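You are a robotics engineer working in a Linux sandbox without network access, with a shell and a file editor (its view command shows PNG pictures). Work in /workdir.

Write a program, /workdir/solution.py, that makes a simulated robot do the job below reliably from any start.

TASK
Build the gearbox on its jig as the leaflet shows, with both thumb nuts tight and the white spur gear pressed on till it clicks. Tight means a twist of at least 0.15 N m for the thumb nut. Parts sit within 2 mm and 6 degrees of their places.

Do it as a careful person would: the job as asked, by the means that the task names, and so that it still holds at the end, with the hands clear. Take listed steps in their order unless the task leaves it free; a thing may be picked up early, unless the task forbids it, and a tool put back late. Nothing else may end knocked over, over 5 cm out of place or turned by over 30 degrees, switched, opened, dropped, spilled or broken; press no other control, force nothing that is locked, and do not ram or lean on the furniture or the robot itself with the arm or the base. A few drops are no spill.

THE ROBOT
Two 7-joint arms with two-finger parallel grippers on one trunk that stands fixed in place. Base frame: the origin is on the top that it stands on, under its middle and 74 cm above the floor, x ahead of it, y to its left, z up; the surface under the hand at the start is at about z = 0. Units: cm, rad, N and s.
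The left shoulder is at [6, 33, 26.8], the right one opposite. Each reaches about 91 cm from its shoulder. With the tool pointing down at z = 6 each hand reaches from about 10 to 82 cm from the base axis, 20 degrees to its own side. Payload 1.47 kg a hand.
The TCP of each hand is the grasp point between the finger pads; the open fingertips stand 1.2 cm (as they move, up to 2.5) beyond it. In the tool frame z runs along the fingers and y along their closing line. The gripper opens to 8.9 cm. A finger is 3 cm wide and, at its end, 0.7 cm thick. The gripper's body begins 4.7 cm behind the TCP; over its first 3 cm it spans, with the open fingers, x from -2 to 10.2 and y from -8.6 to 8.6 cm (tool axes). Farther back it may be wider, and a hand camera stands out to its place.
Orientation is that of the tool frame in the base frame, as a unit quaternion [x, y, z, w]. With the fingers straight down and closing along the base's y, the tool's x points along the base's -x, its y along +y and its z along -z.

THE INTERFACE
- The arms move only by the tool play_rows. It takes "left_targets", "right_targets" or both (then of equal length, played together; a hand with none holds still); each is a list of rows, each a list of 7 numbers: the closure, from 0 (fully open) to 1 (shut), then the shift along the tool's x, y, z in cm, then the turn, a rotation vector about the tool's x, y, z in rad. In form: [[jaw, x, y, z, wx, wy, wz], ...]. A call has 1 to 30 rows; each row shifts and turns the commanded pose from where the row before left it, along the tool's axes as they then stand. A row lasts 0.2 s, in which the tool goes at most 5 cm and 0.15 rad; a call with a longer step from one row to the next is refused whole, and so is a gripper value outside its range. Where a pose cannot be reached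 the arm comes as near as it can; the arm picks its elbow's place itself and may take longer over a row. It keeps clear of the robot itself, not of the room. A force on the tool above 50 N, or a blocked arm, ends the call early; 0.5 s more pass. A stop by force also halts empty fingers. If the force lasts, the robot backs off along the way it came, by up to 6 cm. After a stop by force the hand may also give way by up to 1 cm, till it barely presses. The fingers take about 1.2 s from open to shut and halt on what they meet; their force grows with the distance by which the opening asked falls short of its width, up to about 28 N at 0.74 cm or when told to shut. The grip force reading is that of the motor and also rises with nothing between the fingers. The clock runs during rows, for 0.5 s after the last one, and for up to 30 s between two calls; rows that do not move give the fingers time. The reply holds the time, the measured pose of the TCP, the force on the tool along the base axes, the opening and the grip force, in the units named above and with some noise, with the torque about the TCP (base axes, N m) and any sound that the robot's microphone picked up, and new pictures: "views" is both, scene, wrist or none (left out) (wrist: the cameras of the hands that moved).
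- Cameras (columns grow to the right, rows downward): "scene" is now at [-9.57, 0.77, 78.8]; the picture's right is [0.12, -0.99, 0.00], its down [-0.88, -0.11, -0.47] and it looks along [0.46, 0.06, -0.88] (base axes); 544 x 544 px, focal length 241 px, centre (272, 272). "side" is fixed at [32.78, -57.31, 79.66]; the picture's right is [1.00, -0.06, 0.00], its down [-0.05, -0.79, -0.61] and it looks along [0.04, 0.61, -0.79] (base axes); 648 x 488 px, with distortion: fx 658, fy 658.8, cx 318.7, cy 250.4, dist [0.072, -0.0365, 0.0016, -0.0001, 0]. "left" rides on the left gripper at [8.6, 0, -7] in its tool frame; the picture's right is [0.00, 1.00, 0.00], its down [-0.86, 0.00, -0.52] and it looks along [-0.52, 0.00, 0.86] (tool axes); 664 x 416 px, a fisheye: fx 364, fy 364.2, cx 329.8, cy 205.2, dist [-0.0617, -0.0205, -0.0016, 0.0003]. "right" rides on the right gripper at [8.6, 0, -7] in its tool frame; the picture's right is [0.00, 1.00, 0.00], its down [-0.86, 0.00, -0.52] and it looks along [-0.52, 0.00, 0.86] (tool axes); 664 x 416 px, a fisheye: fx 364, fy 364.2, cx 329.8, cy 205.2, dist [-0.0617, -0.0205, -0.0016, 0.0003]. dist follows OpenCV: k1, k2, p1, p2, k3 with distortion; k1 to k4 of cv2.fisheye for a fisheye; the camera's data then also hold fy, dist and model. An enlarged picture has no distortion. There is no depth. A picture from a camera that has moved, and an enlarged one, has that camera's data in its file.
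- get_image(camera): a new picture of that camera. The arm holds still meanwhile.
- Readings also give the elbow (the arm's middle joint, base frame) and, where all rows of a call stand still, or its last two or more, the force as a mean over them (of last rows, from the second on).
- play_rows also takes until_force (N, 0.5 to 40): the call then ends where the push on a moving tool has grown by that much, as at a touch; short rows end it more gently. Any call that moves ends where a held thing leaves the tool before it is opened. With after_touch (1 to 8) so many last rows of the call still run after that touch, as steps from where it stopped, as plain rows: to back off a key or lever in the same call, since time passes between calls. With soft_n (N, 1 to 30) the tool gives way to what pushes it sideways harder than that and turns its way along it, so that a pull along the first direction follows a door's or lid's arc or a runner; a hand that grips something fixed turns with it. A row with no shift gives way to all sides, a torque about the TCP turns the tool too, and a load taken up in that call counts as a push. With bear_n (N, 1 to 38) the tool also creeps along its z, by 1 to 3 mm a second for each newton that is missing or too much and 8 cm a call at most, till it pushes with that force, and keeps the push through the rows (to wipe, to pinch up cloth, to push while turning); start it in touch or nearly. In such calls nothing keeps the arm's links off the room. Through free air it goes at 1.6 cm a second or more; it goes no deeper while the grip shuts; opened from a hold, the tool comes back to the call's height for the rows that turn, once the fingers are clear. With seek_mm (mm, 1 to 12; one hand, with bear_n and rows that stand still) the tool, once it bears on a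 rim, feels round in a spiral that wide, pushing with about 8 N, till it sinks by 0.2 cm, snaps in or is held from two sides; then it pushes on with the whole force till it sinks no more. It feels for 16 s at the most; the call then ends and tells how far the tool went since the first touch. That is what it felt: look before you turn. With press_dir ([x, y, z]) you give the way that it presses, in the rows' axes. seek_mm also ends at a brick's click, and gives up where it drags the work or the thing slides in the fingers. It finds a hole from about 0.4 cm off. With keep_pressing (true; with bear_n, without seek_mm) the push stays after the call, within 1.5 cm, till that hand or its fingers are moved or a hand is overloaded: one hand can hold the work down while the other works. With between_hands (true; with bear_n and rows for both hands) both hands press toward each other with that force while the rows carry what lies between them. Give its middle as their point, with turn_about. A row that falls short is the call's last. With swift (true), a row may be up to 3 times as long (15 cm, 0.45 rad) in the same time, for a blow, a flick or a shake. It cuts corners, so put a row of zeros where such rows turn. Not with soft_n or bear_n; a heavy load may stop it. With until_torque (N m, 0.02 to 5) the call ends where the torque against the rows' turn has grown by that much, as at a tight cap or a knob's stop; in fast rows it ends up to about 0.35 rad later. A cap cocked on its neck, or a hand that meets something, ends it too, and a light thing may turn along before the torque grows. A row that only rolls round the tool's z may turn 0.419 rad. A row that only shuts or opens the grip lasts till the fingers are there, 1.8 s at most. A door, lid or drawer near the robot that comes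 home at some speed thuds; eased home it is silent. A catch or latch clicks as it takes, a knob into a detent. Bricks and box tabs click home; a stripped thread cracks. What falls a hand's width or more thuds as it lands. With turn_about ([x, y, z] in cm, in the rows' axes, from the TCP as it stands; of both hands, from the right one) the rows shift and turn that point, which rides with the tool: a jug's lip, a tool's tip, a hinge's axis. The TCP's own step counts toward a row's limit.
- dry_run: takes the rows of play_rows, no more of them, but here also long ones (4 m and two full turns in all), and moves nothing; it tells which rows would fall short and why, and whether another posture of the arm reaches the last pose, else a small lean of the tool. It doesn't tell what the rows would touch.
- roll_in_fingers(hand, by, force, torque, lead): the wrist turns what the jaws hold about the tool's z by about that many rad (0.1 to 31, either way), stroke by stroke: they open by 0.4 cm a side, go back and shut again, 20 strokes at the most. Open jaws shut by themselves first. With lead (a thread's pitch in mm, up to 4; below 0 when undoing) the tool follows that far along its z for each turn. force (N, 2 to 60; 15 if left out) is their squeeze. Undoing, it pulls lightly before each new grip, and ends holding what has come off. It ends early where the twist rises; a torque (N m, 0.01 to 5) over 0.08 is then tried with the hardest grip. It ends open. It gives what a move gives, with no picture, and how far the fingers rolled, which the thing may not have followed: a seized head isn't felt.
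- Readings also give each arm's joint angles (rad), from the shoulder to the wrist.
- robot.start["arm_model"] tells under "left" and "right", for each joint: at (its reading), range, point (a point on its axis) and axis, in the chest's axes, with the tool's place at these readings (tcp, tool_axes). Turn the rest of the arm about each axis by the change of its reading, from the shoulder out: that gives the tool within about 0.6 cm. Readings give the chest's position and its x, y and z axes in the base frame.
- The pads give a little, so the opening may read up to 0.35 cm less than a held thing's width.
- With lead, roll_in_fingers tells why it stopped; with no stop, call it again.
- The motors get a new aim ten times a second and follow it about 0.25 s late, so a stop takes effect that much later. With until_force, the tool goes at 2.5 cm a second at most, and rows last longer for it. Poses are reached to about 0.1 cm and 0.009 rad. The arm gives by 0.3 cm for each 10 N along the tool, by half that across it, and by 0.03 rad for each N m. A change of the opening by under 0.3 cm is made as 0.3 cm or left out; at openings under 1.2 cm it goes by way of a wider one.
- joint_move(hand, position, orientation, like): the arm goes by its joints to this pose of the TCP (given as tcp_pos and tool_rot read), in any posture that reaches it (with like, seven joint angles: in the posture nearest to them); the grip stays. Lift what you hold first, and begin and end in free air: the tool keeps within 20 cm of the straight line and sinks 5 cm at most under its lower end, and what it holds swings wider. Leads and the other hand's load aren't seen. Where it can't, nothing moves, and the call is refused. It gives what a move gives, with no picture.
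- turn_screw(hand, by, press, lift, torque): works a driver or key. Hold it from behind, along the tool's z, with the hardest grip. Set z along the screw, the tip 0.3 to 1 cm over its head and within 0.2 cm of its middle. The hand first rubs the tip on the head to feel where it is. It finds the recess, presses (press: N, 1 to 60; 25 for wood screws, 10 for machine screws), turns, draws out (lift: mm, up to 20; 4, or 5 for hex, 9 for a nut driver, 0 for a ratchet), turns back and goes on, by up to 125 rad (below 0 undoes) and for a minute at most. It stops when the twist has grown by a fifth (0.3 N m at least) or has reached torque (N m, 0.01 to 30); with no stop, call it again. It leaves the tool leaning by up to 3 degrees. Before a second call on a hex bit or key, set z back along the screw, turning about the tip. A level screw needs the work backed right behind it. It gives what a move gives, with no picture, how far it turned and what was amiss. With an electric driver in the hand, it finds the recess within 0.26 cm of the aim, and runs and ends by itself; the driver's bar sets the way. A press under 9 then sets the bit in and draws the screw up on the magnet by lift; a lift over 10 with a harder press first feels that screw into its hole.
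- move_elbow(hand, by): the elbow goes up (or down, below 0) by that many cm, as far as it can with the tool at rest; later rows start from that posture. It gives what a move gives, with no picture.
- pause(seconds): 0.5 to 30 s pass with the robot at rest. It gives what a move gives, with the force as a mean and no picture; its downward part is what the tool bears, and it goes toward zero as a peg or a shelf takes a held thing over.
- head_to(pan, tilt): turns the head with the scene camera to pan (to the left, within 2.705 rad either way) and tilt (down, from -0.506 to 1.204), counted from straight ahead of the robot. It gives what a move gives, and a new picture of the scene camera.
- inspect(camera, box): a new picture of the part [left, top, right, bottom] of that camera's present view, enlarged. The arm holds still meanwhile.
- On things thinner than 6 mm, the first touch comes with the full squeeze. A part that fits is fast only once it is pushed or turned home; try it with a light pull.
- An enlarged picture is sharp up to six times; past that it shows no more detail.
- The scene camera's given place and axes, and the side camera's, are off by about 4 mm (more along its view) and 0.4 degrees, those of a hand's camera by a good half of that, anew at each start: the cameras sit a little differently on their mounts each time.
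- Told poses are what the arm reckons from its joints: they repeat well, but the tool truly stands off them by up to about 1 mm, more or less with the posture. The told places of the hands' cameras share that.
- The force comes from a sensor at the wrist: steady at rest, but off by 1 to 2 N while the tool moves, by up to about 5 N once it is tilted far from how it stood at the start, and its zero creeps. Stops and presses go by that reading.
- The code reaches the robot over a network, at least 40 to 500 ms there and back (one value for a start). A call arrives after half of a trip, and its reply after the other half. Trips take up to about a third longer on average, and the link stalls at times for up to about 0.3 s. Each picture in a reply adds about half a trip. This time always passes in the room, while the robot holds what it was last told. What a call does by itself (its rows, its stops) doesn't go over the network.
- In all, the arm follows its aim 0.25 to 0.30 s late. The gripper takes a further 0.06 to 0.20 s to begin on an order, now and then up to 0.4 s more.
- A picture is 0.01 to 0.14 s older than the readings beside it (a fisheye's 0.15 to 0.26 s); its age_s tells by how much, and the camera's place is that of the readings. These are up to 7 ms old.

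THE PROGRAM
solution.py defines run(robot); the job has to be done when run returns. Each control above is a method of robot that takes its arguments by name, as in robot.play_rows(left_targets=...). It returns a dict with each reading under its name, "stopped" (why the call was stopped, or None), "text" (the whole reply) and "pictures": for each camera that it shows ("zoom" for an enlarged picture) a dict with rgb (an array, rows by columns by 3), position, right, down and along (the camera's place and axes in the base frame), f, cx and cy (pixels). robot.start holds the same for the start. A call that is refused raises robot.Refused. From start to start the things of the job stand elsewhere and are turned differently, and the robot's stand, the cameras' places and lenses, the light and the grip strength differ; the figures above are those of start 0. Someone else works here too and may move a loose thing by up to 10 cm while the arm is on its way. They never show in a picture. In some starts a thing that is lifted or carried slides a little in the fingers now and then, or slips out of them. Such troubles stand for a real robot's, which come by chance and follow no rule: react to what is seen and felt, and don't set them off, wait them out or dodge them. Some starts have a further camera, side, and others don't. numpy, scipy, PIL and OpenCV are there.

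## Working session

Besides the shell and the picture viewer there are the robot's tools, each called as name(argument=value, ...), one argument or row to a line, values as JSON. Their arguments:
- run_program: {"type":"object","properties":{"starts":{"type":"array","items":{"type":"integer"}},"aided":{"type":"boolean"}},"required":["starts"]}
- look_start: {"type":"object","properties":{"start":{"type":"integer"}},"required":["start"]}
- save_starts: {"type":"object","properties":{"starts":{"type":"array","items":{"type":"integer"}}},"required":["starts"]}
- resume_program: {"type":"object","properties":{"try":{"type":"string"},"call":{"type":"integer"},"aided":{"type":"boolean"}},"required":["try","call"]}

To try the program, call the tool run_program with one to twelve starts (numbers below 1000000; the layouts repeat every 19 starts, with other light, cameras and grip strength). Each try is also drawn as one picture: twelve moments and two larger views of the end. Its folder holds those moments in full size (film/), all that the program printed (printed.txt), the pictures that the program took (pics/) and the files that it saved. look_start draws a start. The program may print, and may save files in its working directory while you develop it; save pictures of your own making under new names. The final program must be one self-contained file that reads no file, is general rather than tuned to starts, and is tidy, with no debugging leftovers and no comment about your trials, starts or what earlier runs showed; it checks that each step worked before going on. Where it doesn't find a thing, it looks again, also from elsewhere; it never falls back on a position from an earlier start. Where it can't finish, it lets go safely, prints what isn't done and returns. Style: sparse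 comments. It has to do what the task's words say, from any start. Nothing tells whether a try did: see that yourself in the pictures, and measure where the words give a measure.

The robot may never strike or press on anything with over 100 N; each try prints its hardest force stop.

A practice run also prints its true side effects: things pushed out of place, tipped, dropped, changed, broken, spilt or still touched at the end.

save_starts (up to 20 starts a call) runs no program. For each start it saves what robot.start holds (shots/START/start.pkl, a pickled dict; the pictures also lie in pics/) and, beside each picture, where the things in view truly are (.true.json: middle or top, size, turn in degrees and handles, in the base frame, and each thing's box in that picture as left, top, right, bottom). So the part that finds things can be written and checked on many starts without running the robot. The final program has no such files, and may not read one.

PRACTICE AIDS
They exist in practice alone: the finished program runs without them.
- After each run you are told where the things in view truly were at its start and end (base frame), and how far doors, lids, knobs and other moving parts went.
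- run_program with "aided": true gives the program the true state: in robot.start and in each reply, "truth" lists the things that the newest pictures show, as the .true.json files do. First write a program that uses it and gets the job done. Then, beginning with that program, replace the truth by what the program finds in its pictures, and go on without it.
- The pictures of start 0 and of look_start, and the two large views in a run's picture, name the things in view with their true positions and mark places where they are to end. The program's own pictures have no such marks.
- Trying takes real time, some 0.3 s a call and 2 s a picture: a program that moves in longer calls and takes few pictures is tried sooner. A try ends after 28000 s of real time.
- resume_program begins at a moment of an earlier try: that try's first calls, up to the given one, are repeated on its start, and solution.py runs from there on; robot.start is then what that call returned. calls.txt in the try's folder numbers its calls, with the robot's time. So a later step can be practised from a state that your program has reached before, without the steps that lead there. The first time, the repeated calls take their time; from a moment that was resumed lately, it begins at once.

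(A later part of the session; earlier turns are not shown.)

```bash
cd /workdir; wc -l src/*; ls runs | tail -20; ls tools dev
```

```text
   62 src/a_head.py
  117 src/b_kin.py
   65 src/c_solid.py
  212 src/d_parts.py
  352 src/e_vision.py
  278 src/f_arm.py
  119 src/g_bench.py
  132 src/h_plan.py
  471 src/i_job.py
 1808 total
010_start0
011_start0
012_start1
012_start11
012_start13
013_start1
013_start12
013_start16
013_start2
013_start3
013_start4
013_start5
013_start8
014_start0
015_start0
016_start0
017_start0
017_start1
017_start12
017_start3
dev:
dbg.py
dims.py
e1.py
e2.py
e3.py
e4.py
e5.py
e6.py
e7.py
e8.py
e9.py
lib0.py
mounts.pkl
t_col.py
t_dim.py
t_jig.py
t_kin.py
t_loc.py
t_part.py
t_survey.py
trace.py
vis0.py

tools:
build.sh
ed.py
far.py
fits.py
geo.py
holds.py
lg
load.py
mont.py
off.py
pics.py
selfc.py
starts.py
top.py
track.py
```

```bash
cd /workdir; cat src/a_head.py src/d_parts.py
```

```text
"""Builds the gearbox on its jig. Lengths are in cm, angles in rad."""
import cv2
import numpy as np
from scipy import ndimage
from scipy.spatial.transform import Rotation

PI = np.pi
X, Y, Z = np.eye(3)


class Trouble(Exception):
    """A step did not work out."""


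def unit(v):
    return v / np.maximum(np.linalg.norm(v, axis=-1, keepdims=True), 1e-9)


def norm(v):
    return np.linalg.norm(v, axis=-1)


def dot(a, b):
    return (a * b).sum(-1)


def wrap(a, period=2 * PI):
    return (a + period / 2) % period - period / 2


def rot(v):
    v = np.asarray(v, float)
    return Rotation.from_rotvec(v.reshape(-1, 3)).as_matrix().reshape(v.shape + (3,))


def rotvec(R):
    return Rotation.from_matrix(R).as_rotvec()


def heading(a):
    return np.stack([np.cos(a), np.sin(a), 0 * a], -1)


def frame(z, x):
    """Axes with the given z, and x as near the given one as can be."""
    z, x = np.broadcast_arrays(unit(z), x)
    y = unit(np.cross(z, x))
    return np.stack([np.cross(y, z), y, z], -1)


def facing(a):
    """Tool pointing down, with its camera side toward the azimuth a."""
    return frame(-Z, heading(a))


def tilt_of(axis):
    return float(np.arccos(np.clip(axis[2], -1, 1)))


def chain(a, b, n, r):
    """Balls (x, y, z, radius) in a row."""
    return np.c_[np.linspace(a, b, n), np.full(n, r)]


# ---------------------------------------------------------------- what the things look like

YELLOW, GREEN, BLUE, RED, GREY, WHITE, DARK = range(7)


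def ring(r, z, x=0.0, y=0.0, weight=1.0, pitch=0.2):
    """Edges are rows of place, direction and weight."""
    a = np.linspace(0, 2 * PI, max(12, int(2 * PI * r / pitch)), endpoint=False)
    return np.c_[r * heading(a) + [x, y, z], heading(a + PI / 2), np.full(len(a), weight)]


def edge(a, b, weight=1.0, pitch=0.3):
    a, b = np.array(a, float), np.array(b, float)
    n = int(norm(b - a) / pitch) + 1
    return np.c_[a + (np.arange(n)[:, None] + 0.5) / n * (b - a), np.tile(np.r_[unit(b - a), weight], (n, 1))]


def rectangle(x, y, z, corner=0.0, weight=1.0, pitch=0.5):
    a, b = x - corner, y - corner
    sides = [edge([s * x, -b, z], [s * x, b, z], weight, pitch) for s in (-1, 1)]
    sides += [edge([-a, s * y, z], [a, s * y, z], weight, pitch / 2) for s in (-1, 1)]
    if corner > 0.5:
        arcs = ring(corner, z, weight=weight, pitch=pitch / 2)[1:]
        arcs[:, :2] += np.sign(arcs[:, :2]) * [a, b]
        sides.append(arcs)
    return np.vstack(sides)


def around(edges, n):
    turns = rot(np.arange(n)[:, None] * 2 * PI / n * Z)
    return np.vstack([np.c_[edges[:, :3] @ R.T, edges[:, 3:6] @ R.T, edges[:, 6]] for R in turns])


def teeth(n, tip, z0, z1):
    root, waist = tip - 0.325, tip - 0.17
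    tooth = [edge([tip - 0.02, 0, z0 + 0.1], [tip - 0.02, 0, z1 - 0.1], 0.5, 0.5)]
    for z in (z0, z1):
        for s in (-1, 1):
            tooth += [edge([root, s * 0.113, z], [waist, s * 0.105, z], 0.6), edge([waist, s * 0.11, z], [tip, s * 0.035, z])]
        tooth.append(np.r_[root * heading(PI / n) + z * Z, heading(PI / n + PI / 2), 1][None])
    return around(np.vstack(tooth), n)


def dots(colour, r, z, weight=1.0, n=10):
    """Paint is rows of place, colour and weight."""
    return np.c_[r * heading(np.arange(n) * 2 * PI / n) + z * Z, np.tile([colour, weight], (n, 1))]


def patch(colour, xs, ys, z, weight=1.0):
    return np.array([[x, y, z, colour, weight] for x in xs for y in ys])


def shaft_edges(top):
    rims = [ring(0.26, z) for z in (0, top)] + [ring(0.4, z) for z in (0.14, top - 0.14)]
    return np.vstack(rims + [ring(0.6, 2.88), ring(0.6, 0.62, weight=0.5)])


def leanings(*tilts):
    """Attitudes of a round thing: for each tilt (in degrees), evenly spread directions."""
    return [rot(np.radians(t) * heading(a)) for t in tilts
            for a in np.linspace(0, 2 * PI, max(1, int(20 * np.sin(np.radians(t)))), endpoint=False)]


def turnings(span, step):
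    return [rot(a * Z) for a in np.radians(np.arange(-span, span, step))]


class Kind:
    """A sort of thing in its own axes: z along its axis, the origin under its foot."""

    def __init__(self, name, solids, edges, paint, attitudes, halo=(), pattern=(), period=0.0, smooth=(), grain=0.14):
        self.name, self.solids, self.attitudes, self.grain = name, np.vstack(solids), attitudes, grain
        self.edges, self.paint = np.vstack(edges), np.vstack(paint)
        self.halo = np.vstack([np.zeros((0, 5)), *halo]) * [1, 1, 1, 1, -1]
        self.pattern, self.period = np.vstack([np.zeros((0, 7)), *pattern]), period
        self.smooth = self.solids[list(smooth)]
        self.height = (self.solids[:, 2] + self.solids[:, 5]).max()
        self.middle = self.height / 2 * Z
        self.size = norm(np.r_[self.edges, self.pattern][:, :3] - self.middle).max()
        self.round = not self.solids[:, :2].any() and np.allclose(self.solids[:, 3], self.solids[:, 6])

    def sides(self, eye):
        """The outlines of the smooth cylinders as seen from a point."""
        lines = [np.zeros((0, 7))]
        for x, y, z, r, _, half in self.smooth[:, :6]:
            to = eye[:2] - [x, y]
            for s in (-1, 1) if norm(to) > 3 * r else ():
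                at = r * heading(np.arctan2(to[1], to[0]) + s * np.arccos(r / norm(to))) + [x, y, z]
                lines.append(edge(at - (half - 0.1) * Z, at + (half - 0.1) * Z, 0.8, 0.2))
        return np.vstack(lines)

    def depth(self, R):
        """How far the thing reaches below its middle."""
        up, s = R[2], self.solids
        flat = (s[:, 3:5] - s[:, 6:7]) @ np.abs(up[:2]) + s[:, 6] * norm(up[:2])
        return (flat + s[:, 5] * abs(up[2]) - (s[:, :3] - self.middle) @ up).max()


def shafted_gear(name, colour, z0, z1, pinion=False):
    solids, edges = [drum(0.4, 0, 4.2), drum(0.61, 0.6, 2.9), drum(2.69, z0, z1)], [shaft_edges(4.2)]
    paint = [dots(colour, r, z) for r in (1.3, 2.2) for z in (z0, z1)] + [dots(colour, 2.69, (z0 + z1) / 2)]
    if pinion:
        solids.append(drum(1.19, 0.7, z0))
        edges.append(around(edge([1.18, 0, 0.8], [1.18, 0, z0 - 0.1], 0.6), 28))
        paint += [dots(colour, 1.19, 1.0, 2), dots(colour, 0.8, 0.7)]
    return Kind(name, solids, edges, paint,
                leanings(0, 19, 37, 55, 125, 143, 161, 180), [dots(colour, 2.95, z, n=16) for z in (z0 - 0.15, z1 + 0.15)],
                [teeth(34, 2.7, z0, z1)], 2 * PI / 34, (0, 1), 0.17)


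POCKETS, POSTS = (-3.6, 0.0, 3.6), (-7.6, 7.6)
JIG = Kind('jig', [block([0, 0, 0.4], [3.8, 10.8, 0.4], 0.3), block([0, 0, 1.85], [2.2, 8.8, 1.05], 0.8)]
           + [drum(r, 2.9, top, 0, y) for y in POSTS for r, top in ((0.58, 5.4), (0.3, 7.5))],
           [rectangle(2.2, 8.8, 2.87, 0.8), rectangle(3.8, 10.8, 0.75, 0.3, 0.4)] + [ring(1.21, 2.9, 0, y) for y in POCKETS]
           + [ring(0.2, 7.5, 0, y) for y in POSTS] + [ring(0.32, 0.99, x, y) for x in (-2.92, 2.92) for y in (-9.92, 9.92)],
           [patch(YELLOW, (-1.7, 1.7), np.linspace(-8, 8, 9), 2.9), patch(DARK, (-2, 0, 2), (-10, 10), 0.8, 2),
            patch(BLUE, [-3.2], (-1.4, 1.4), 0.8), patch(GREEN, [-3.2], (-5, -2.2), 0.8)],
           turnings(180, 4), smooth=(3, 5), grain=0.3)
PLATE = Kind('top plate', [block([0, 0, 0.45], [2.2, 8.8, 0.45], 0.8)],
             [rectangle(2.2, 8.8, z, 0.8) for z in (0.02, 0.88)] + [ring(1.14, 0.87, 0, y) for y in POCKETS]
             + [ring(0.67, 0, 0, y) for y in POCKETS] + [ring(0.34, z, 0, y) for y in POSTS for z in (0, 0.9)],
             [patch(YELLOW, (-1.7, 1.7), np.linspace(-8, 8, 9), z) for z in (0, 0.9)],
             turnings(90, 4) + [R @ rot(PI * Y) for R in turnings(90, 4)],
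             [patch(YELLOW, (-2.9, 2.9), np.linspace(-8, 8, 7), 0.45), patch(YELLOW, (-1, 1), (-9.5, 9.5), 0.45)], grain=0.25)
BEARING = Kind('bearing', [drum(1.1, 0, 0.7)],
               [ring(r, z, pitch=0.13) for r in (0.59, 0.91) for z in (0, 0.7)] + [ring(1.09, z, weight=0.5) for z in (0.05, 0.65)],
               [dots(RED, 0.75, z, n=14) for z in (0, 0.7)], leanings(0, 25, 50, 90), smooth=[0], grain=0.1)
NUT = Kind('thumb nut', [drum(0.98, 0, 1.2)],
           [ring(r, z, pitch=0.13) for r in (0.425, 0.94) for z in (0, 1.2)] + [ring(0.33, z, weight=0.5) for z in (0.02, 1.18)],
           [dots(YELLOW, 0.7, z) for z in (0, 1.2)], leanings(0, 25, 50, 90), [dots(YELLOW, 1.25, z, 0.7) for z in (0, 1.2)],
           smooth=[0], grain=0.11)
OUTPUT = shafted_gear('output gear', GREEN, 0.8, 1.6)
IDLER = shafted_gear('idler gear', BLUE, 1.75, 2.6, pinion=True)
INPUT = Kind('input gear', [drum(0.4, 0, 5.2), drum(0.61, 0.6, 2.9), drum(1.19, 1.7, 2.7)], [shaft_edges(5.2)],
             [dots(GREY, 0.75, z, 0.4) for z in (1.7, 2.7)], leanings(0, 19, 37, 55, 72, 90, 108, 125, 143, 161, 180),
             (), [teeth(14, 1.19, 1.7, 2.7)], 2 * PI / 14, (0, 1), 0.12)
SPUR = Kind('spur gear', [drum(0.85, 0, 1.6), drum(2.36, 0, 0.6)],
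            [ring(0.76, 1.6), ring(0.85, 1.5, weight=0.6), *(ring(2.15, z, weight=0.4) for z in (0, 0.6)),
             *(around(edge([2.17, 0, z], [2.35, 0, z], 0.4), 46) for z in (0, 0.6))],
            [dots(GREY, r, z) for r in (0.95, 2.0) for z in (0, 0.6)] + [dots(GREY, 0.4, 1.6, n=4)],
            leanings(0, 19, 37, 143, 161, 180), [dots(GREY, 2.7, z, 0.5) for z in (0, 0.6)],
            [around(ring(0.385, z, 1.46), 6) for z in (0, 0.6)], PI / 3, [0], 0.15)
BLOCK = Kind('gear block', [block([0, 0, 0.6], [6.6, 6.6, 0.6])], [rectangle(6.6, 6.6, 1.2)],
             [patch(GREY, (-5.5, -2, 2, 5.5), (-5.5, -2, 2, 5.5), 1.2)], turnings(45, 5),
             [patch(GREY, (-7.6, 7.6), (-4, 0, 4), 0), patch(GREY, (-4, 0, 4), (-7.6, 7.6), 0)], grain=0.35)
BOARD = Kind('bearing board', [block([0, 0, 0.25], [4.2, 6.7, 0.25])] + [drum(0.75, 0, 1.25, x, y) for x in (-2.4, 2.4) for y in (-4.8, 0, 4.8)],
             [rectangle(4.2, 6.7, 0.5)], [patch(GREY, [0], np.linspace(-6, 6, 7), 0.5), patch(GREY, (-3.3, 3.3), (-2.4, 2.4), 0.5)],
             turnings(90, 5), [patch(GREY, (-5.2, 5.2), (-4, 0, 4), 0), patch(GREY, (-2, 2), (-7.7, 7.7), 0)], grain=0.35)
SLOPE = rot(0.48 * Y)
LEAFLET = Kind('leaflet', [block(SLOPE @ [0.3, 0, 14.85], [14.85, 21, 0.3], 0, SLOPE @ rot(PI / 2 * Y)), block([15.5, 0, 11], [4, 21, 11])],
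               [edge(SLOPE @ a, SLOPE @ b, pitch=1) for a, b in
                [([0, -21, z], [0, 21, z]) for z in (0, 29.7)] + [([0, y, 0], [0, y, 29.7]) for y in (-21, 21)]],
               [np.c_[SLOPE[:, 2] * z + y * Y[None], WHITE, 1] for z in (1, 8, 15, 22, 28) for y in np.linspace(-20, 20, 9)], [],
               [patch(WHITE, [-2], np.linspace(-18, 18, 9), 0), patch(WHITE, [3], (-24, 24), 5), patch(WHITE, [8], (-24, 24), 14)])


class Thing:
    def __init__(self, kind, p, R=np.eye(3), score=0.0):
        self.kind, self.p, self.R, self.score = kind, np.array(p, float), R, score

    @property
    def middle(self):
        return self.p + self.R @ self.kind.middle

    @property
    def axis(self):
        return self.R[:, 2]

    def solids(self):
        return moved(self.kind.solids, self.p, self.R)

    def shifted(self, shift, turn=np.zeros(3), spin=0.0):
        R = rot(turn) @ self.R @ rot(spin * Z)
        return Thing(self.kind, self.middle + shift - R @ self.kind.middle, R, self.score)

    def carried(self, p, R):
        return Thing(self.kind, p + R @ self.p, R @ self.R, self.score)

    def relative(self, p, R):
        return Thing(self.kind, (self.p - p) @ R, R.T @ self.R, self.score)

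    def levelled(self):
        """The thing set upright, if it nearly is."""
        return self.shifted(0, np.cross(self.axis, Z)) if tilt_of(self.axis) < 0.06 else self

    def features(self, view, cover=None):
        """The edges that a camera sees, which of them spin with the thing, and its paint; in its own axes."""
        kind, eye = self.kind, (view.eye - self.p) @ self.R
        edges = np.vstack([kind.pattern, kind.edges, kind.sides(eye)])
        halo = kind.halo[~hidden(kind.halo[:, :3], 2 * kind.halo[:, :3] - eye, kind.solids, -0.15)]
        paint = np.r_[kind.paint, halo]
        points = np.r_[edges[:, :3], paint[:, :3]]
        seen = ~hidden(points, eye, kind.solids)
        if cover is not None:
            seen &= view.sees(points @ self.R.T + self.p, cover)
        spins = np.arange(len(edges)) < len(kind.pattern)
        return edges[seen[:len(edges)]], spins[seen[:len(edges)]], paint[seen[len(edges):]]

    def balls(self):
        """Balls that fill the thing, to keep it clear of others."""
        balls = []
        for x, y, z, hx, hy, hz, r in self.kind.solids[:, :7]:
            if hy <= hz:
                balls.append(chain([x, y, z - hz + hx], [x, y, z + hz - hx], int(hz / hx) + 1, hx))
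            elif hx == hy:
                balls.append(np.c_[ring(hx - hz, z, pitch=2 * hz)[:, :3], np.full(len(ring(hx - hz, z, pitch=2 * hz)), hz)])
            else:
                balls += [chain([s * (hx - hz), hz - hy, z], [s * (hx - hz), hy - hz, z], 13, hz) for s in (-1, 1)]
        balls = np.vstack(balls)
        return np.c_[balls[:, :3] @ self.R.T + self.p, balls[:, 3]]
```

```bash
cd /workdir; cat src/e_vision.py
```

```text
# ---------------------------------------------------------------- seeing

NOTHING = np.zeros((0, 16))


def ramp(v, low, high):
    return np.clip((v - low) / (high - low), 0, 1)


def smoothed(image, sigma):
    return cv2.GaussianBlur(image, (0, 0), sigma)


def sample(image, uv):
    flat = uv.reshape(-1, uv.shape[-2], 2).astype(np.float32)
    return cv2.remap(image, flat, None, cv2.INTER_LINEAR).reshape(uv.shape[:-1] + image.shape[2:])


def doubled(t):
    """The normal to an image direction, at twice its angle, so that its sign does not matter."""
    t = unit(t)
    return np.stack([t[..., 1] ** 2 - t[..., 0] ** 2, -2 * t[..., 0] * t[..., 1]], -1)


class View:
    """A pinhole picture with its camera. A hand's camera is placed by that hand's calibration."""

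    def __init__(self, picture, arm=None):
        self.rgb, self.f, self.arm = picture['rgb'], picture['f'], arm
        self.centre = np.array([picture['cx'], picture['cy']]) - 0.5
        self.size = np.array(self.rgb.shape[1::-1])
        self.eye = np.array(picture['position'], float)
        self.axes = Rotation.from_matrix(np.array([picture['right'], picture['down'], picture['along']]).T).as_matrix()
        self.blockers = np.zeros((0, 3)), np.zeros(0)
        self.tint, self.cache = 0.3, {}
        if arm is not None:
            self.tool = arm.p.copy(), self.axes @ CAMERA_AXES.T
            self.place()

    def place(self):
        self.eye, self.axes = self.arm.camera(*self.tool)

    def project(self, points):
        v = (points - self.eye) @ self.axes
        return self.f * v[..., :2] / np.maximum(v[..., 2:], 0.1) + self.centre

    def ground(self, uv, z):
        ray = np.c_[(uv - self.centre) / self.f, np.ones(len(uv))] @ self.axes.T
        return self.eye + ray * (z - self.eye[2]) / np.minimum(ray[:, 2:], -1e-3)

    def scale(self, point):
        return self.f / max((point - self.eye) @ self.axes[:, 2], 1)

    def sees(self, points, cover=NOTHING):
        uv = self.project(points)
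        return (((uv > 2) & (uv < self.size - 3)).all(1) & ~hidden(points, self.eye, cover)
                & ~behind_balls(points, self.eye, *self.blockers))

    def colours(self):
        if 'colours' not in self.cache:
            rgb = smoothed(self.rgb.astype(np.float32), 1.0)
            logs = np.log(rgb + 6)
            u, v, light = logs[..., 0] - logs[..., 1], logs[..., 1] - logs[..., 2], rgb.max(2) / np.median(rgb.max(2))
            grey = ramp(np.hypot(u, v - 0.03), 0.24, 0.14)
            self.cache['colours'] = [
                ramp(v - 0.5 * np.minimum(u, 0.25), 0.3, 0.46) * ramp(u, -0.16, -0.06) * ramp(u, 0.6, 0.45),
                ramp(v + 0.3 * u, 0.08, 0.2) * ramp(u, -0.1, -0.2),
                ramp(v, -0.2, -0.33) * ramp(u, -0.15, -0.3), ramp(u, 0.38, 0.58) * ramp(v, 0.55, 0.35),
                grey, ramp(np.hypot(u, v - 0.03), 0.34, 0.24) * ramp(light, 1.1, 1.35), grey * ramp(light, 1.1, 0.8)]
        return self.cache['colours']

    def slopes(self, sigma):
        """Edge strength by direction, and the same evened out so that faint edges count like bold ones."""
        sigma = 1.5 ** max(0, round(np.log(sigma / 0.8) / np.log(1.5))) * 0.8
        if sigma not in self.cache:
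            image = smoothed(np.sqrt(self.rgb.astype(np.float32) + 4), sigma)
            gx, gy = (cv2.Sobel(image, cv2.CV_32F, *d) for d in ((1, 0), (0, 1)))
            xx, yy, xy = dot(gx, gx), dot(gy, gy), dot(gx, gy)
            raw = np.dstack([xx - yy, 2 * xy]) / np.float32(max(np.percentile(xx + yy, 40), 0.02 / sigma ** 2))
            strength = norm(raw)
            peak = smoothed(cv2.dilate(strength, np.ones((int(3 * sigma) | 1,) * 2, np.uint8)), sigma / 2)
            self.cache[sigma] = raw, raw / (peak + 8)[..., None]
        return self.cache[sigma]

    def pooled(self, grain, point):
        """Edge directions and colours, spread over `grain` cm at the depth of a point."""
        scale = self.scale(point)
        fine, pool = max(0.8, 0.022 * scale, 0.2 * grain * scale), 1.3 ** round(np.log(grain * scale) / np.log(1.3))
        if ('pool', pool) not in self.cache:
            shrink = max(1, int(pool / 1.5))
            small = [cv2.resize(m[:len(m) // shrink * shrink, :m.shape[1] // shrink * shrink], None, fx=1 / shrink,
                                fy=1 / shrink, interpolation=cv2.INTER_AREA) for m in [self.slopes(fine)[1]] + self.colours()]
            gain = np.float32(np.hypot(pool, fine) / fine)
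            field = smoothed(small[0], pool / shrink) * gain
            field /= np.maximum(1, norm(field) / 0.9)[..., None]
            self.cache['pool', pool] = shrink, field, [smoothed(2 * m - 1, 0.5 * pool / shrink) for m in small[1:]]
        return self.cache['pool', pool]


def weights(view, edges, paint):
    """Shares of edges and paint in a score. A thing that shows little cannot score in full."""
    return edges[:, 6] / (edges[:, 6].sum() + 15), view.tint * paint[:, 4] / (np.abs(paint[:, 4]).sum() + 3)


def distinct(along, weight):
    """Edge directions less most of their mean, so that mere stripes do not score."""
    return along - 0.7 * (weight @ along)[..., None, :]


def scores(thing, views, grain, shifts, turns, spins, cover=NOTHING):
    """How well the thing matches the pictures after each of some small moves."""
    total, kind = 0, thing.kind
    R = rot(turns) @ thing.R
    for view in views:
        edges, spinning, paint = thing.features(view, cover)
        shrink, field, colours = view.pooled(grain, thing.middle)
        we, wp = weights(view, edges, paint)

        def pixels(points, R):
            return (view.project((points - kind.middle) @ R.swapaxes(1, 2) + (thing.middle + shifts)[:, None]) + 0.5) / shrink - 0.5

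        spun = R @ rot(spins[:, None] * Z)
        uv, ahead = (np.concatenate([pixels(points[spinning], spun), pixels(points[~spinning], R)], 1)
                     for points in (edges[:, :3], edges[:, :3] + 0.02 * edges[:, 3:6]))
        if len(edges):
            total = total + dot(sample(field, uv), distinct(doubled(ahead - uv), we)) @ we
        for c in np.unique(paint[:, 3]):
            some = paint[:, 3] == c
            total = total + sample(colours[int(c)], pixels(paint[some, :3], R)) @ wp[some]
    return total / len(views) + np.zeros(len(shifts))


def climb(thing, views, spread, grains, cover=NOTHING, axes=np.eye(3), tries=160):
    """Moves the thing to where it matches best, by trying ever smaller random moves."""
    random, kind = np.random.default_rng(0), thing.kind
    shape = np.diag(np.r_[spread, 0.5 * kind.period] ** 2 + 1e-12)
    for n, grain in enumerate(grains):
        moves = random.multivariate_normal(np.zeros(7), shape, tries)
        moves[0] = 0
        if n < len(grains) // 2:
            moves[1::3, 6] = (random.random(len(moves[1::3])) - 0.5) * kind.period
        shifts, turns = moves[:, :3] @ axes.T, moves[:, 3:6] @ axes.T
        if kind.round:
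            turns -= np.outer(turns @ thing.axis, thing.axis)
        score = scores(thing, views, grain, shifts, turns, moves[:, 6], cover)
        best = np.argsort(-score)[:tries // 10]
        top = best[0]
        share = np.exp((score[best] - score[top]) / (0.5 * (score[top] - score[best[-1]]) + 1e-6))
        share /= share.sum()
        spin = moves[top, 6] + share @ np.clip(wrap(moves[best, 6] - moves[top, 6], kind.period + 1e-9), -0.1 * kind.period, 0.1 * kind.period)
        thing = thing.shifted(share @ shifts[best], share @ turns[best], spin)
        thing.score = score[top]
        shape = 0.45 * shape + 0.55 * np.cov(moves[best].T)
    return thing


def guesses(kind, views, point, radius, attitudes, heights=(0.0,), keep=6):
    """Likely poses near a point, by matching the thing in each attitude at every place."""
    grain = max(kind.grain, 1.2 / views[0].scale(point))
    steps = np.arange(-radius, radius + 1e-6, grain)
    depths = np.array([kind.depth(R) for R in attitudes])
    levels = np.arange(depths.min() + heights[0], depths.max() + heights[-1] + 2 * grain, 1.5 * grain)
    grid = np.stack(np.meshgrid(levels, point[0] + steps, point[1] + steps, indexing='ij'), -1)[..., [1, 2, 0]]
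    middle = np.r_[point[:2], depths[0] + np.mean(heights)]
    crops = []
    for view in views:
        shrink, field, colours = view.pooled(grain, middle)
        step, at = 0.8 * grain * view.scale(middle), view.project(middle)
        offsets = np.round((view.project(grid) - at) / step).astype(int)
        half = int(1.5 * kind.size / (0.8 * grain)) + 1
        span = min(np.abs(offsets).max(), 200)
        line = np.arange(-half - span, half + span + 1) * step
        uv = (at + np.stack(np.meshgrid(line, line), -1) + 0.5) / shrink - 0.5
        used = [int(c) for c in np.unique(kind.paint[:, 3])]
        layers = [*cv2.split(sample(field, uv)), *(sample(colours[c], uv) for c in used)]
        index = np.clip(offsets + span, 0, 2 * span) @ [1, 2 * span + 1]
        crops.append((view, step, at, half, used, layers, index))
    found = []
    for R, depth in zip(attitudes, depths):
        some = np.nonzero((levels > depth + heights[0] - 0.76 * grain) & (levels < depth + heights[-1] + 0.76 * grain))[0]
        centre = np.r_[point[:2], levels[some].mean()]
        thing, total = Thing(kind, centre - R @ kind.middle, R), 0
        for view, step, at, half, used, layers, index in crops:
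            edges, _, paint = thing.features(view)
            we, wp = weights(view, edges, paint)
            points = np.r_[edges[:, :3], paint[:, :3], edges[:, :3] + 0.02 * edges[:, 3:6]] @ R.T + thing.p
            uv, n = (view.project(points) - view.project(centre)) / step, len(edges)
            cells = np.clip(np.round(uv).astype(int) + half, 0, 2 * half) @ [1, 2 * half + 1]
            along = distinct(doubled(uv[-n:] - uv[:n]), we) * we[:, None]
            parts = [(cells[:n], along[:, 0]), (cells[:n], along[:, 1])] + [(cells[n:-n], wp * (paint[:, 3] == c)) for c in used]
            match = sum(cv2.matchTemplate(layer, np.bincount(*part, (2 * half + 1) ** 2).reshape(2 * half + 1, -1).astype(np.float32),
                                          cv2.TM_CCORR) for layer, part in zip(layers, parts))
            total = total + match.ravel()[index[some]] / len(views)
        for _ in range(2):
            best = np.unravel_index(total.argmax(), total.shape)
            place = grid[some[best[0]], best[1], best[2]]
            found.append(Thing(kind, place - R @ kind.middle, R, total[best]))
            total[:, norm(grid[0, ..., :2] - place[:2]) < 1.2] = -1
    found.sort(key=lambda t: -t.score)
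    kept = []
    for thing in found:
        if len(kept) < keep and all(norm(thing.middle - k.middle) > 1.0 or thing.axis @ k.axis < 0.88 for k in kept):
            kept.append(thing)
    return kept


def settle(thing, views, spread, cover=NOTHING, axes=np.eye(3), reaches=(0.12, 0.08, 0.05, 0.04), calibrate=None):
    """Fits the thing's edges to those in the pictures. Its score becomes the share of them that are there."""
    spread = np.r_[spread, thing.kind.period, [0.3] * 3 + [0.006] * 3 if calibrate else [0] * 6] + 1e-7
    gone = np.r_[np.zeros(7), calibrate.mount if calibrate else np.zeros(6)]
    for reach in reaches:
        rows, misses, trust, shares = [], [], [], []
        for view in views:
            edges, spinning, _ = thing.features(view, cover)
            if len(edges) < 5:
                shares.append(0)
                continue
            points, along = edges[:, :3] @ thing.R.T + thing.p, edges[:, 3:6] @ thing.R.T
            uv, scale = view.project(points), view.scale(thing.middle)
            t = unit(view.project(points + 0.01 * along) - uv)
            n, far = t[:, ::-1] * [1, -1], max(reach * scale, 1.6)
            raw, even = view.slopes(max(far / 5, 0.012 * scale))
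            d = np.linspace(-1.2 * far, 1.2 * far, 25)
            where = uv[:, None] + d[:, None] * n[:, None]
            profile = np.sqrt(np.maximum(dot(sample(raw, where), doubled(t)[:, None]), 0))
            peaks = (profile[:, 1:-1] >= profile[:, 2:]) & (profile[:, 1:-1] > profile[:, :-2])
            i, j = np.arange(len(uv)), (peaks * np.sqrt(profile[:, 1:-1]) * np.exp(-(d[1:-1] / far) ** 2)).argmax(1) + 1
            a, b, c = profile[i, j - 1], profile[i, j], profile[i, j + 1]
            miss = (d[j] + (d[1] - d[0]) * np.clip(0.5 * (a - c) / np.minimum(a - 2 * b + c, -1e-6), -1, 1)) / far
            clear = ramp(dot(sample(even, where)[i, j], doubled(t)), 0.1, 0.5) * peaks.any(1) * edges[:, 6]
            v = (points - view.eye) @ view.axes
            g = np.c_[n, -dot(n, v[:, :2]) / v[:, 2]] @ view.axes.T * view.f / v[:, 2:] / far
            turn = np.cross(points - thing.middle, g)
            spin = turn @ thing.axis
            if thing.kind.round:
                turn = turn - np.outer(spin, thing.axis)
            camera = -np.c_[g @ view.tool[1], np.cross(points - view.eye, g) @ view.tool[1]] if calibrate else np.zeros((len(g), 6))
            rows.append(np.c_[g @ axes, turn @ axes, spin * spinning, camera])
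            misses.append(miss)
            trust.append(clear)
            shares.append(clear @ np.exp(-(miss / 0.7) ** 2) / (edges[:, 6].sum() + 5))
        if not rows:
            thing.score, thing.shares = 0, shares
            return thing
        J, miss, trust = np.vstack(rows), np.concatenate(misses), np.concatenate(trust)
        step = np.zeros(13)
        for _ in range(5):
            w = 2 * trust / (1 + ((miss - J @ step) / 0.45) ** 2) ** 2
            step = np.linalg.solve(J.T @ (J * w[:, None]) + np.diag(spread ** -2), J.T @ (w * miss) - gone / spread ** 2)
        gone += step
        turn = axes @ step[3:6]
        thing = thing.shifted(axes @ step[:3], turn - thing.kind.round * (turn @ thing.axis) * thing.axis, step[6])
        thing.score, thing.shares = np.mean(shares), shares
        if calibrate:
            calibrate.mount = calibrate.mount + step[7:]
            for view in views:
                view.place()
    return thing


def overhead(views, low, high, scale):
    """Pictures from one place, joined into one that looks straight down on a part of the bench."""
    eye = views[0].eye
    xs, ys = np.arange(high[0], low[0], -1 / scale), np.arange(high[1], low[1], -1 / scale)
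    floor = np.stack([*np.meshgrid(xs, ys, indexing='ij'), np.zeros((len(xs), len(ys)))], -1)
    rgb, covered = 0, 0
    for view in views:
        uv = view.project(floor)
        inside = np.clip(np.minimum(uv, view.size - 1 - uv).min(-1, keepdims=True), 0, 40) ** 2 * (view.f / 100) ** 6
        rgb, covered = rgb + inside * sample(view.rgb, uv), covered + inside
    rgb = np.where(covered > 0, rgb / (covered + 1e-9), np.median(views[0].rgb, (0, 1)))
    joined = View(dict(rgb=rgb.astype(np.uint8), f=scale * eye[2], position=eye, right=-Y, down=-X, along=-Z,
                       cx=(high[1] - eye[1]) * scale + 0.5, cy=(high[0] - eye[0]) * scale + 0.5))
    joined.blockers, joined.covered, joined.tint = views[0].blockers, covered[..., 0] > 0, 0.8
    return joined


def hints(kind, view, cover):
    """Places where an overhead picture has a patch of the thing's colour, or for a grey gear, much fine detail."""
    scale, colour = view.f / view.eye[2], int(kind.paint[0, 3])
    sigma = min(0.45 * kind.size, 2.5) * scale
    if kind.round and colour == GREY:
        field = view.slopes(0.06 * scale)[0]
        field = field / (norm(field) + 10)[..., None]
        sigma = 0.55 * kind.solids[:, 3].max() * scale
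        heat = smoothed(norm(field), sigma) - norm(smoothed(field, sigma))
    else:
        heat = smoothed(view.colours()[colour], sigma) - 0.9 * smoothed(view.colours()[colour], 2.2 * sigma)
    width = int(max(kind.size, 2) * scale) | 1
    v, u = np.nonzero((heat == cv2.dilate(heat, np.ones((width, width), np.uint8))) & (heat > 0.07))
    order = np.argsort(-heat[v, u])
    points = view.ground(np.c_[u, v][order], kind.height / 2)
    return points[view.sees(points, cover)]


def scout(kind, view, cover, others=(), any_way_up=False):
    """Things of a kind in an overhead picture, the likeliest first."""
    found, points = [], hints(kind, view, cover)
    for other in others:
        if other.kind.round and other.kind is not kind and other.score > 0.9:
            points = points[norm(view.project(points) - view.project(other.middle)) > 0.7 * other.kind.size * view.scale(other.p)]
    attitudes = [R for R in kind.attitudes if any_way_up or R[2, 2] > 0.75]
    for point in points[:40 if kind is INPUT else 14 if kind.size < 3 else 6]:
        for guess in guesses(kind, [view], point, 0.6 * kind.size + 0.3, attitudes, keep=2):
            spread = [0.2, 0.2, 0.1] + ([0.15] * 3 if kind.round else [0, 0, 0.04])
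            found.append(climb(guess, [view], spread, kind.grain * np.array([1, 1, 0.8, 0.6, 0.5, 0.5]), tries=100))
            found[-1].score -= 0.1 * min(tilt_of(found[-1].axis), 1.2) * kind.round
    kept = []
    for thing in sorted(found, key=lambda t: -t.score):
        if all(norm(thing.middle - k.middle) > max(1.9, 0.7 * kind.size) for k in kept):
            kept.append(thing)
    return kept


def refine(thing, views, cover, spread=(0.15,) * 6, axes=np.eye(3)):
    return climb(thing, views, spread, thing.kind.grain * np.array([1, 1, 0.8, 0.7, 0.6, 0.5, 0.4, 0.4]), cover, axes)


def rated(thing, view, cover):
    """The thing, with a score from 0 to 1 for how surely the picture shows it just so."""
    still = np.zeros((1, 3))
    match = scores(thing, [view], 0.4 * thing.kind.grain, still, still, np.zeros(1), cover)[0]
    return Thing(thing.kind, thing.p, thing.R, (thing.score + match) / 2)


def sharpen(thing, views, cover):
    """Fits a thing to all pictures, then closely to the last: the arm stands a little differently for each."""
    ray, depth = frame(thing.middle - views[-1].eye, X), 0.3
    if len(views) > 1:
        thing, depth = refine(refine(thing, views, cover), views[-1:], cover, [0.12, 0.12] + [0.02] * 4, ray), 0.05
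    thing = settle(thing, views[-1:], [0.15, 0.15, depth] + [0.1] * 3, cover, ray, (0.14, 0.1, 0.07, 0.05, 0.04))
    if thing.kind in (BEARING, NUT) and thing.axis[2] < 0:
        thing = thing.shifted(0, PI * thing.R[:, 0])
    return rated(thing, views[-1], cover)


def locate(lead, view, radius, heights, cover):
    """The best match for a thing near where it was thought to be."""
    kind, views = lead.kind, [view]
    spread = [0.15] * 3 + ([0.15] * 3 if kind.round else [0.05, 0.08, 0.03])
    starts = [lead] + guesses(kind, views, lead.middle, radius, kind.attitudes, heights, 7)
    if kind.round:
        starts += guesses(kind, views, lead.middle, radius, kind.attitudes[:1], heights[:1] + (1.5,), 2)
    found = [refine(start, views, cover, spread) for start in starts]
    best = max(found, key=lambda t: t.score)
    widest = best.p + best.R @ kind.solids[kind.solids[:, 3].argmax(), :3]
    over = rot(PI * best.R[:, 1])
    found += [refine(start, views, cover, spread) for start in (best, best.carried(widest - over @ widest, over))]
    found = [sharpen(t, views, cover) for t in found if t.score > best.score - 0.15]
    return max(found, key=lambda t: t.score + 0.03 * t.axis[2])
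```

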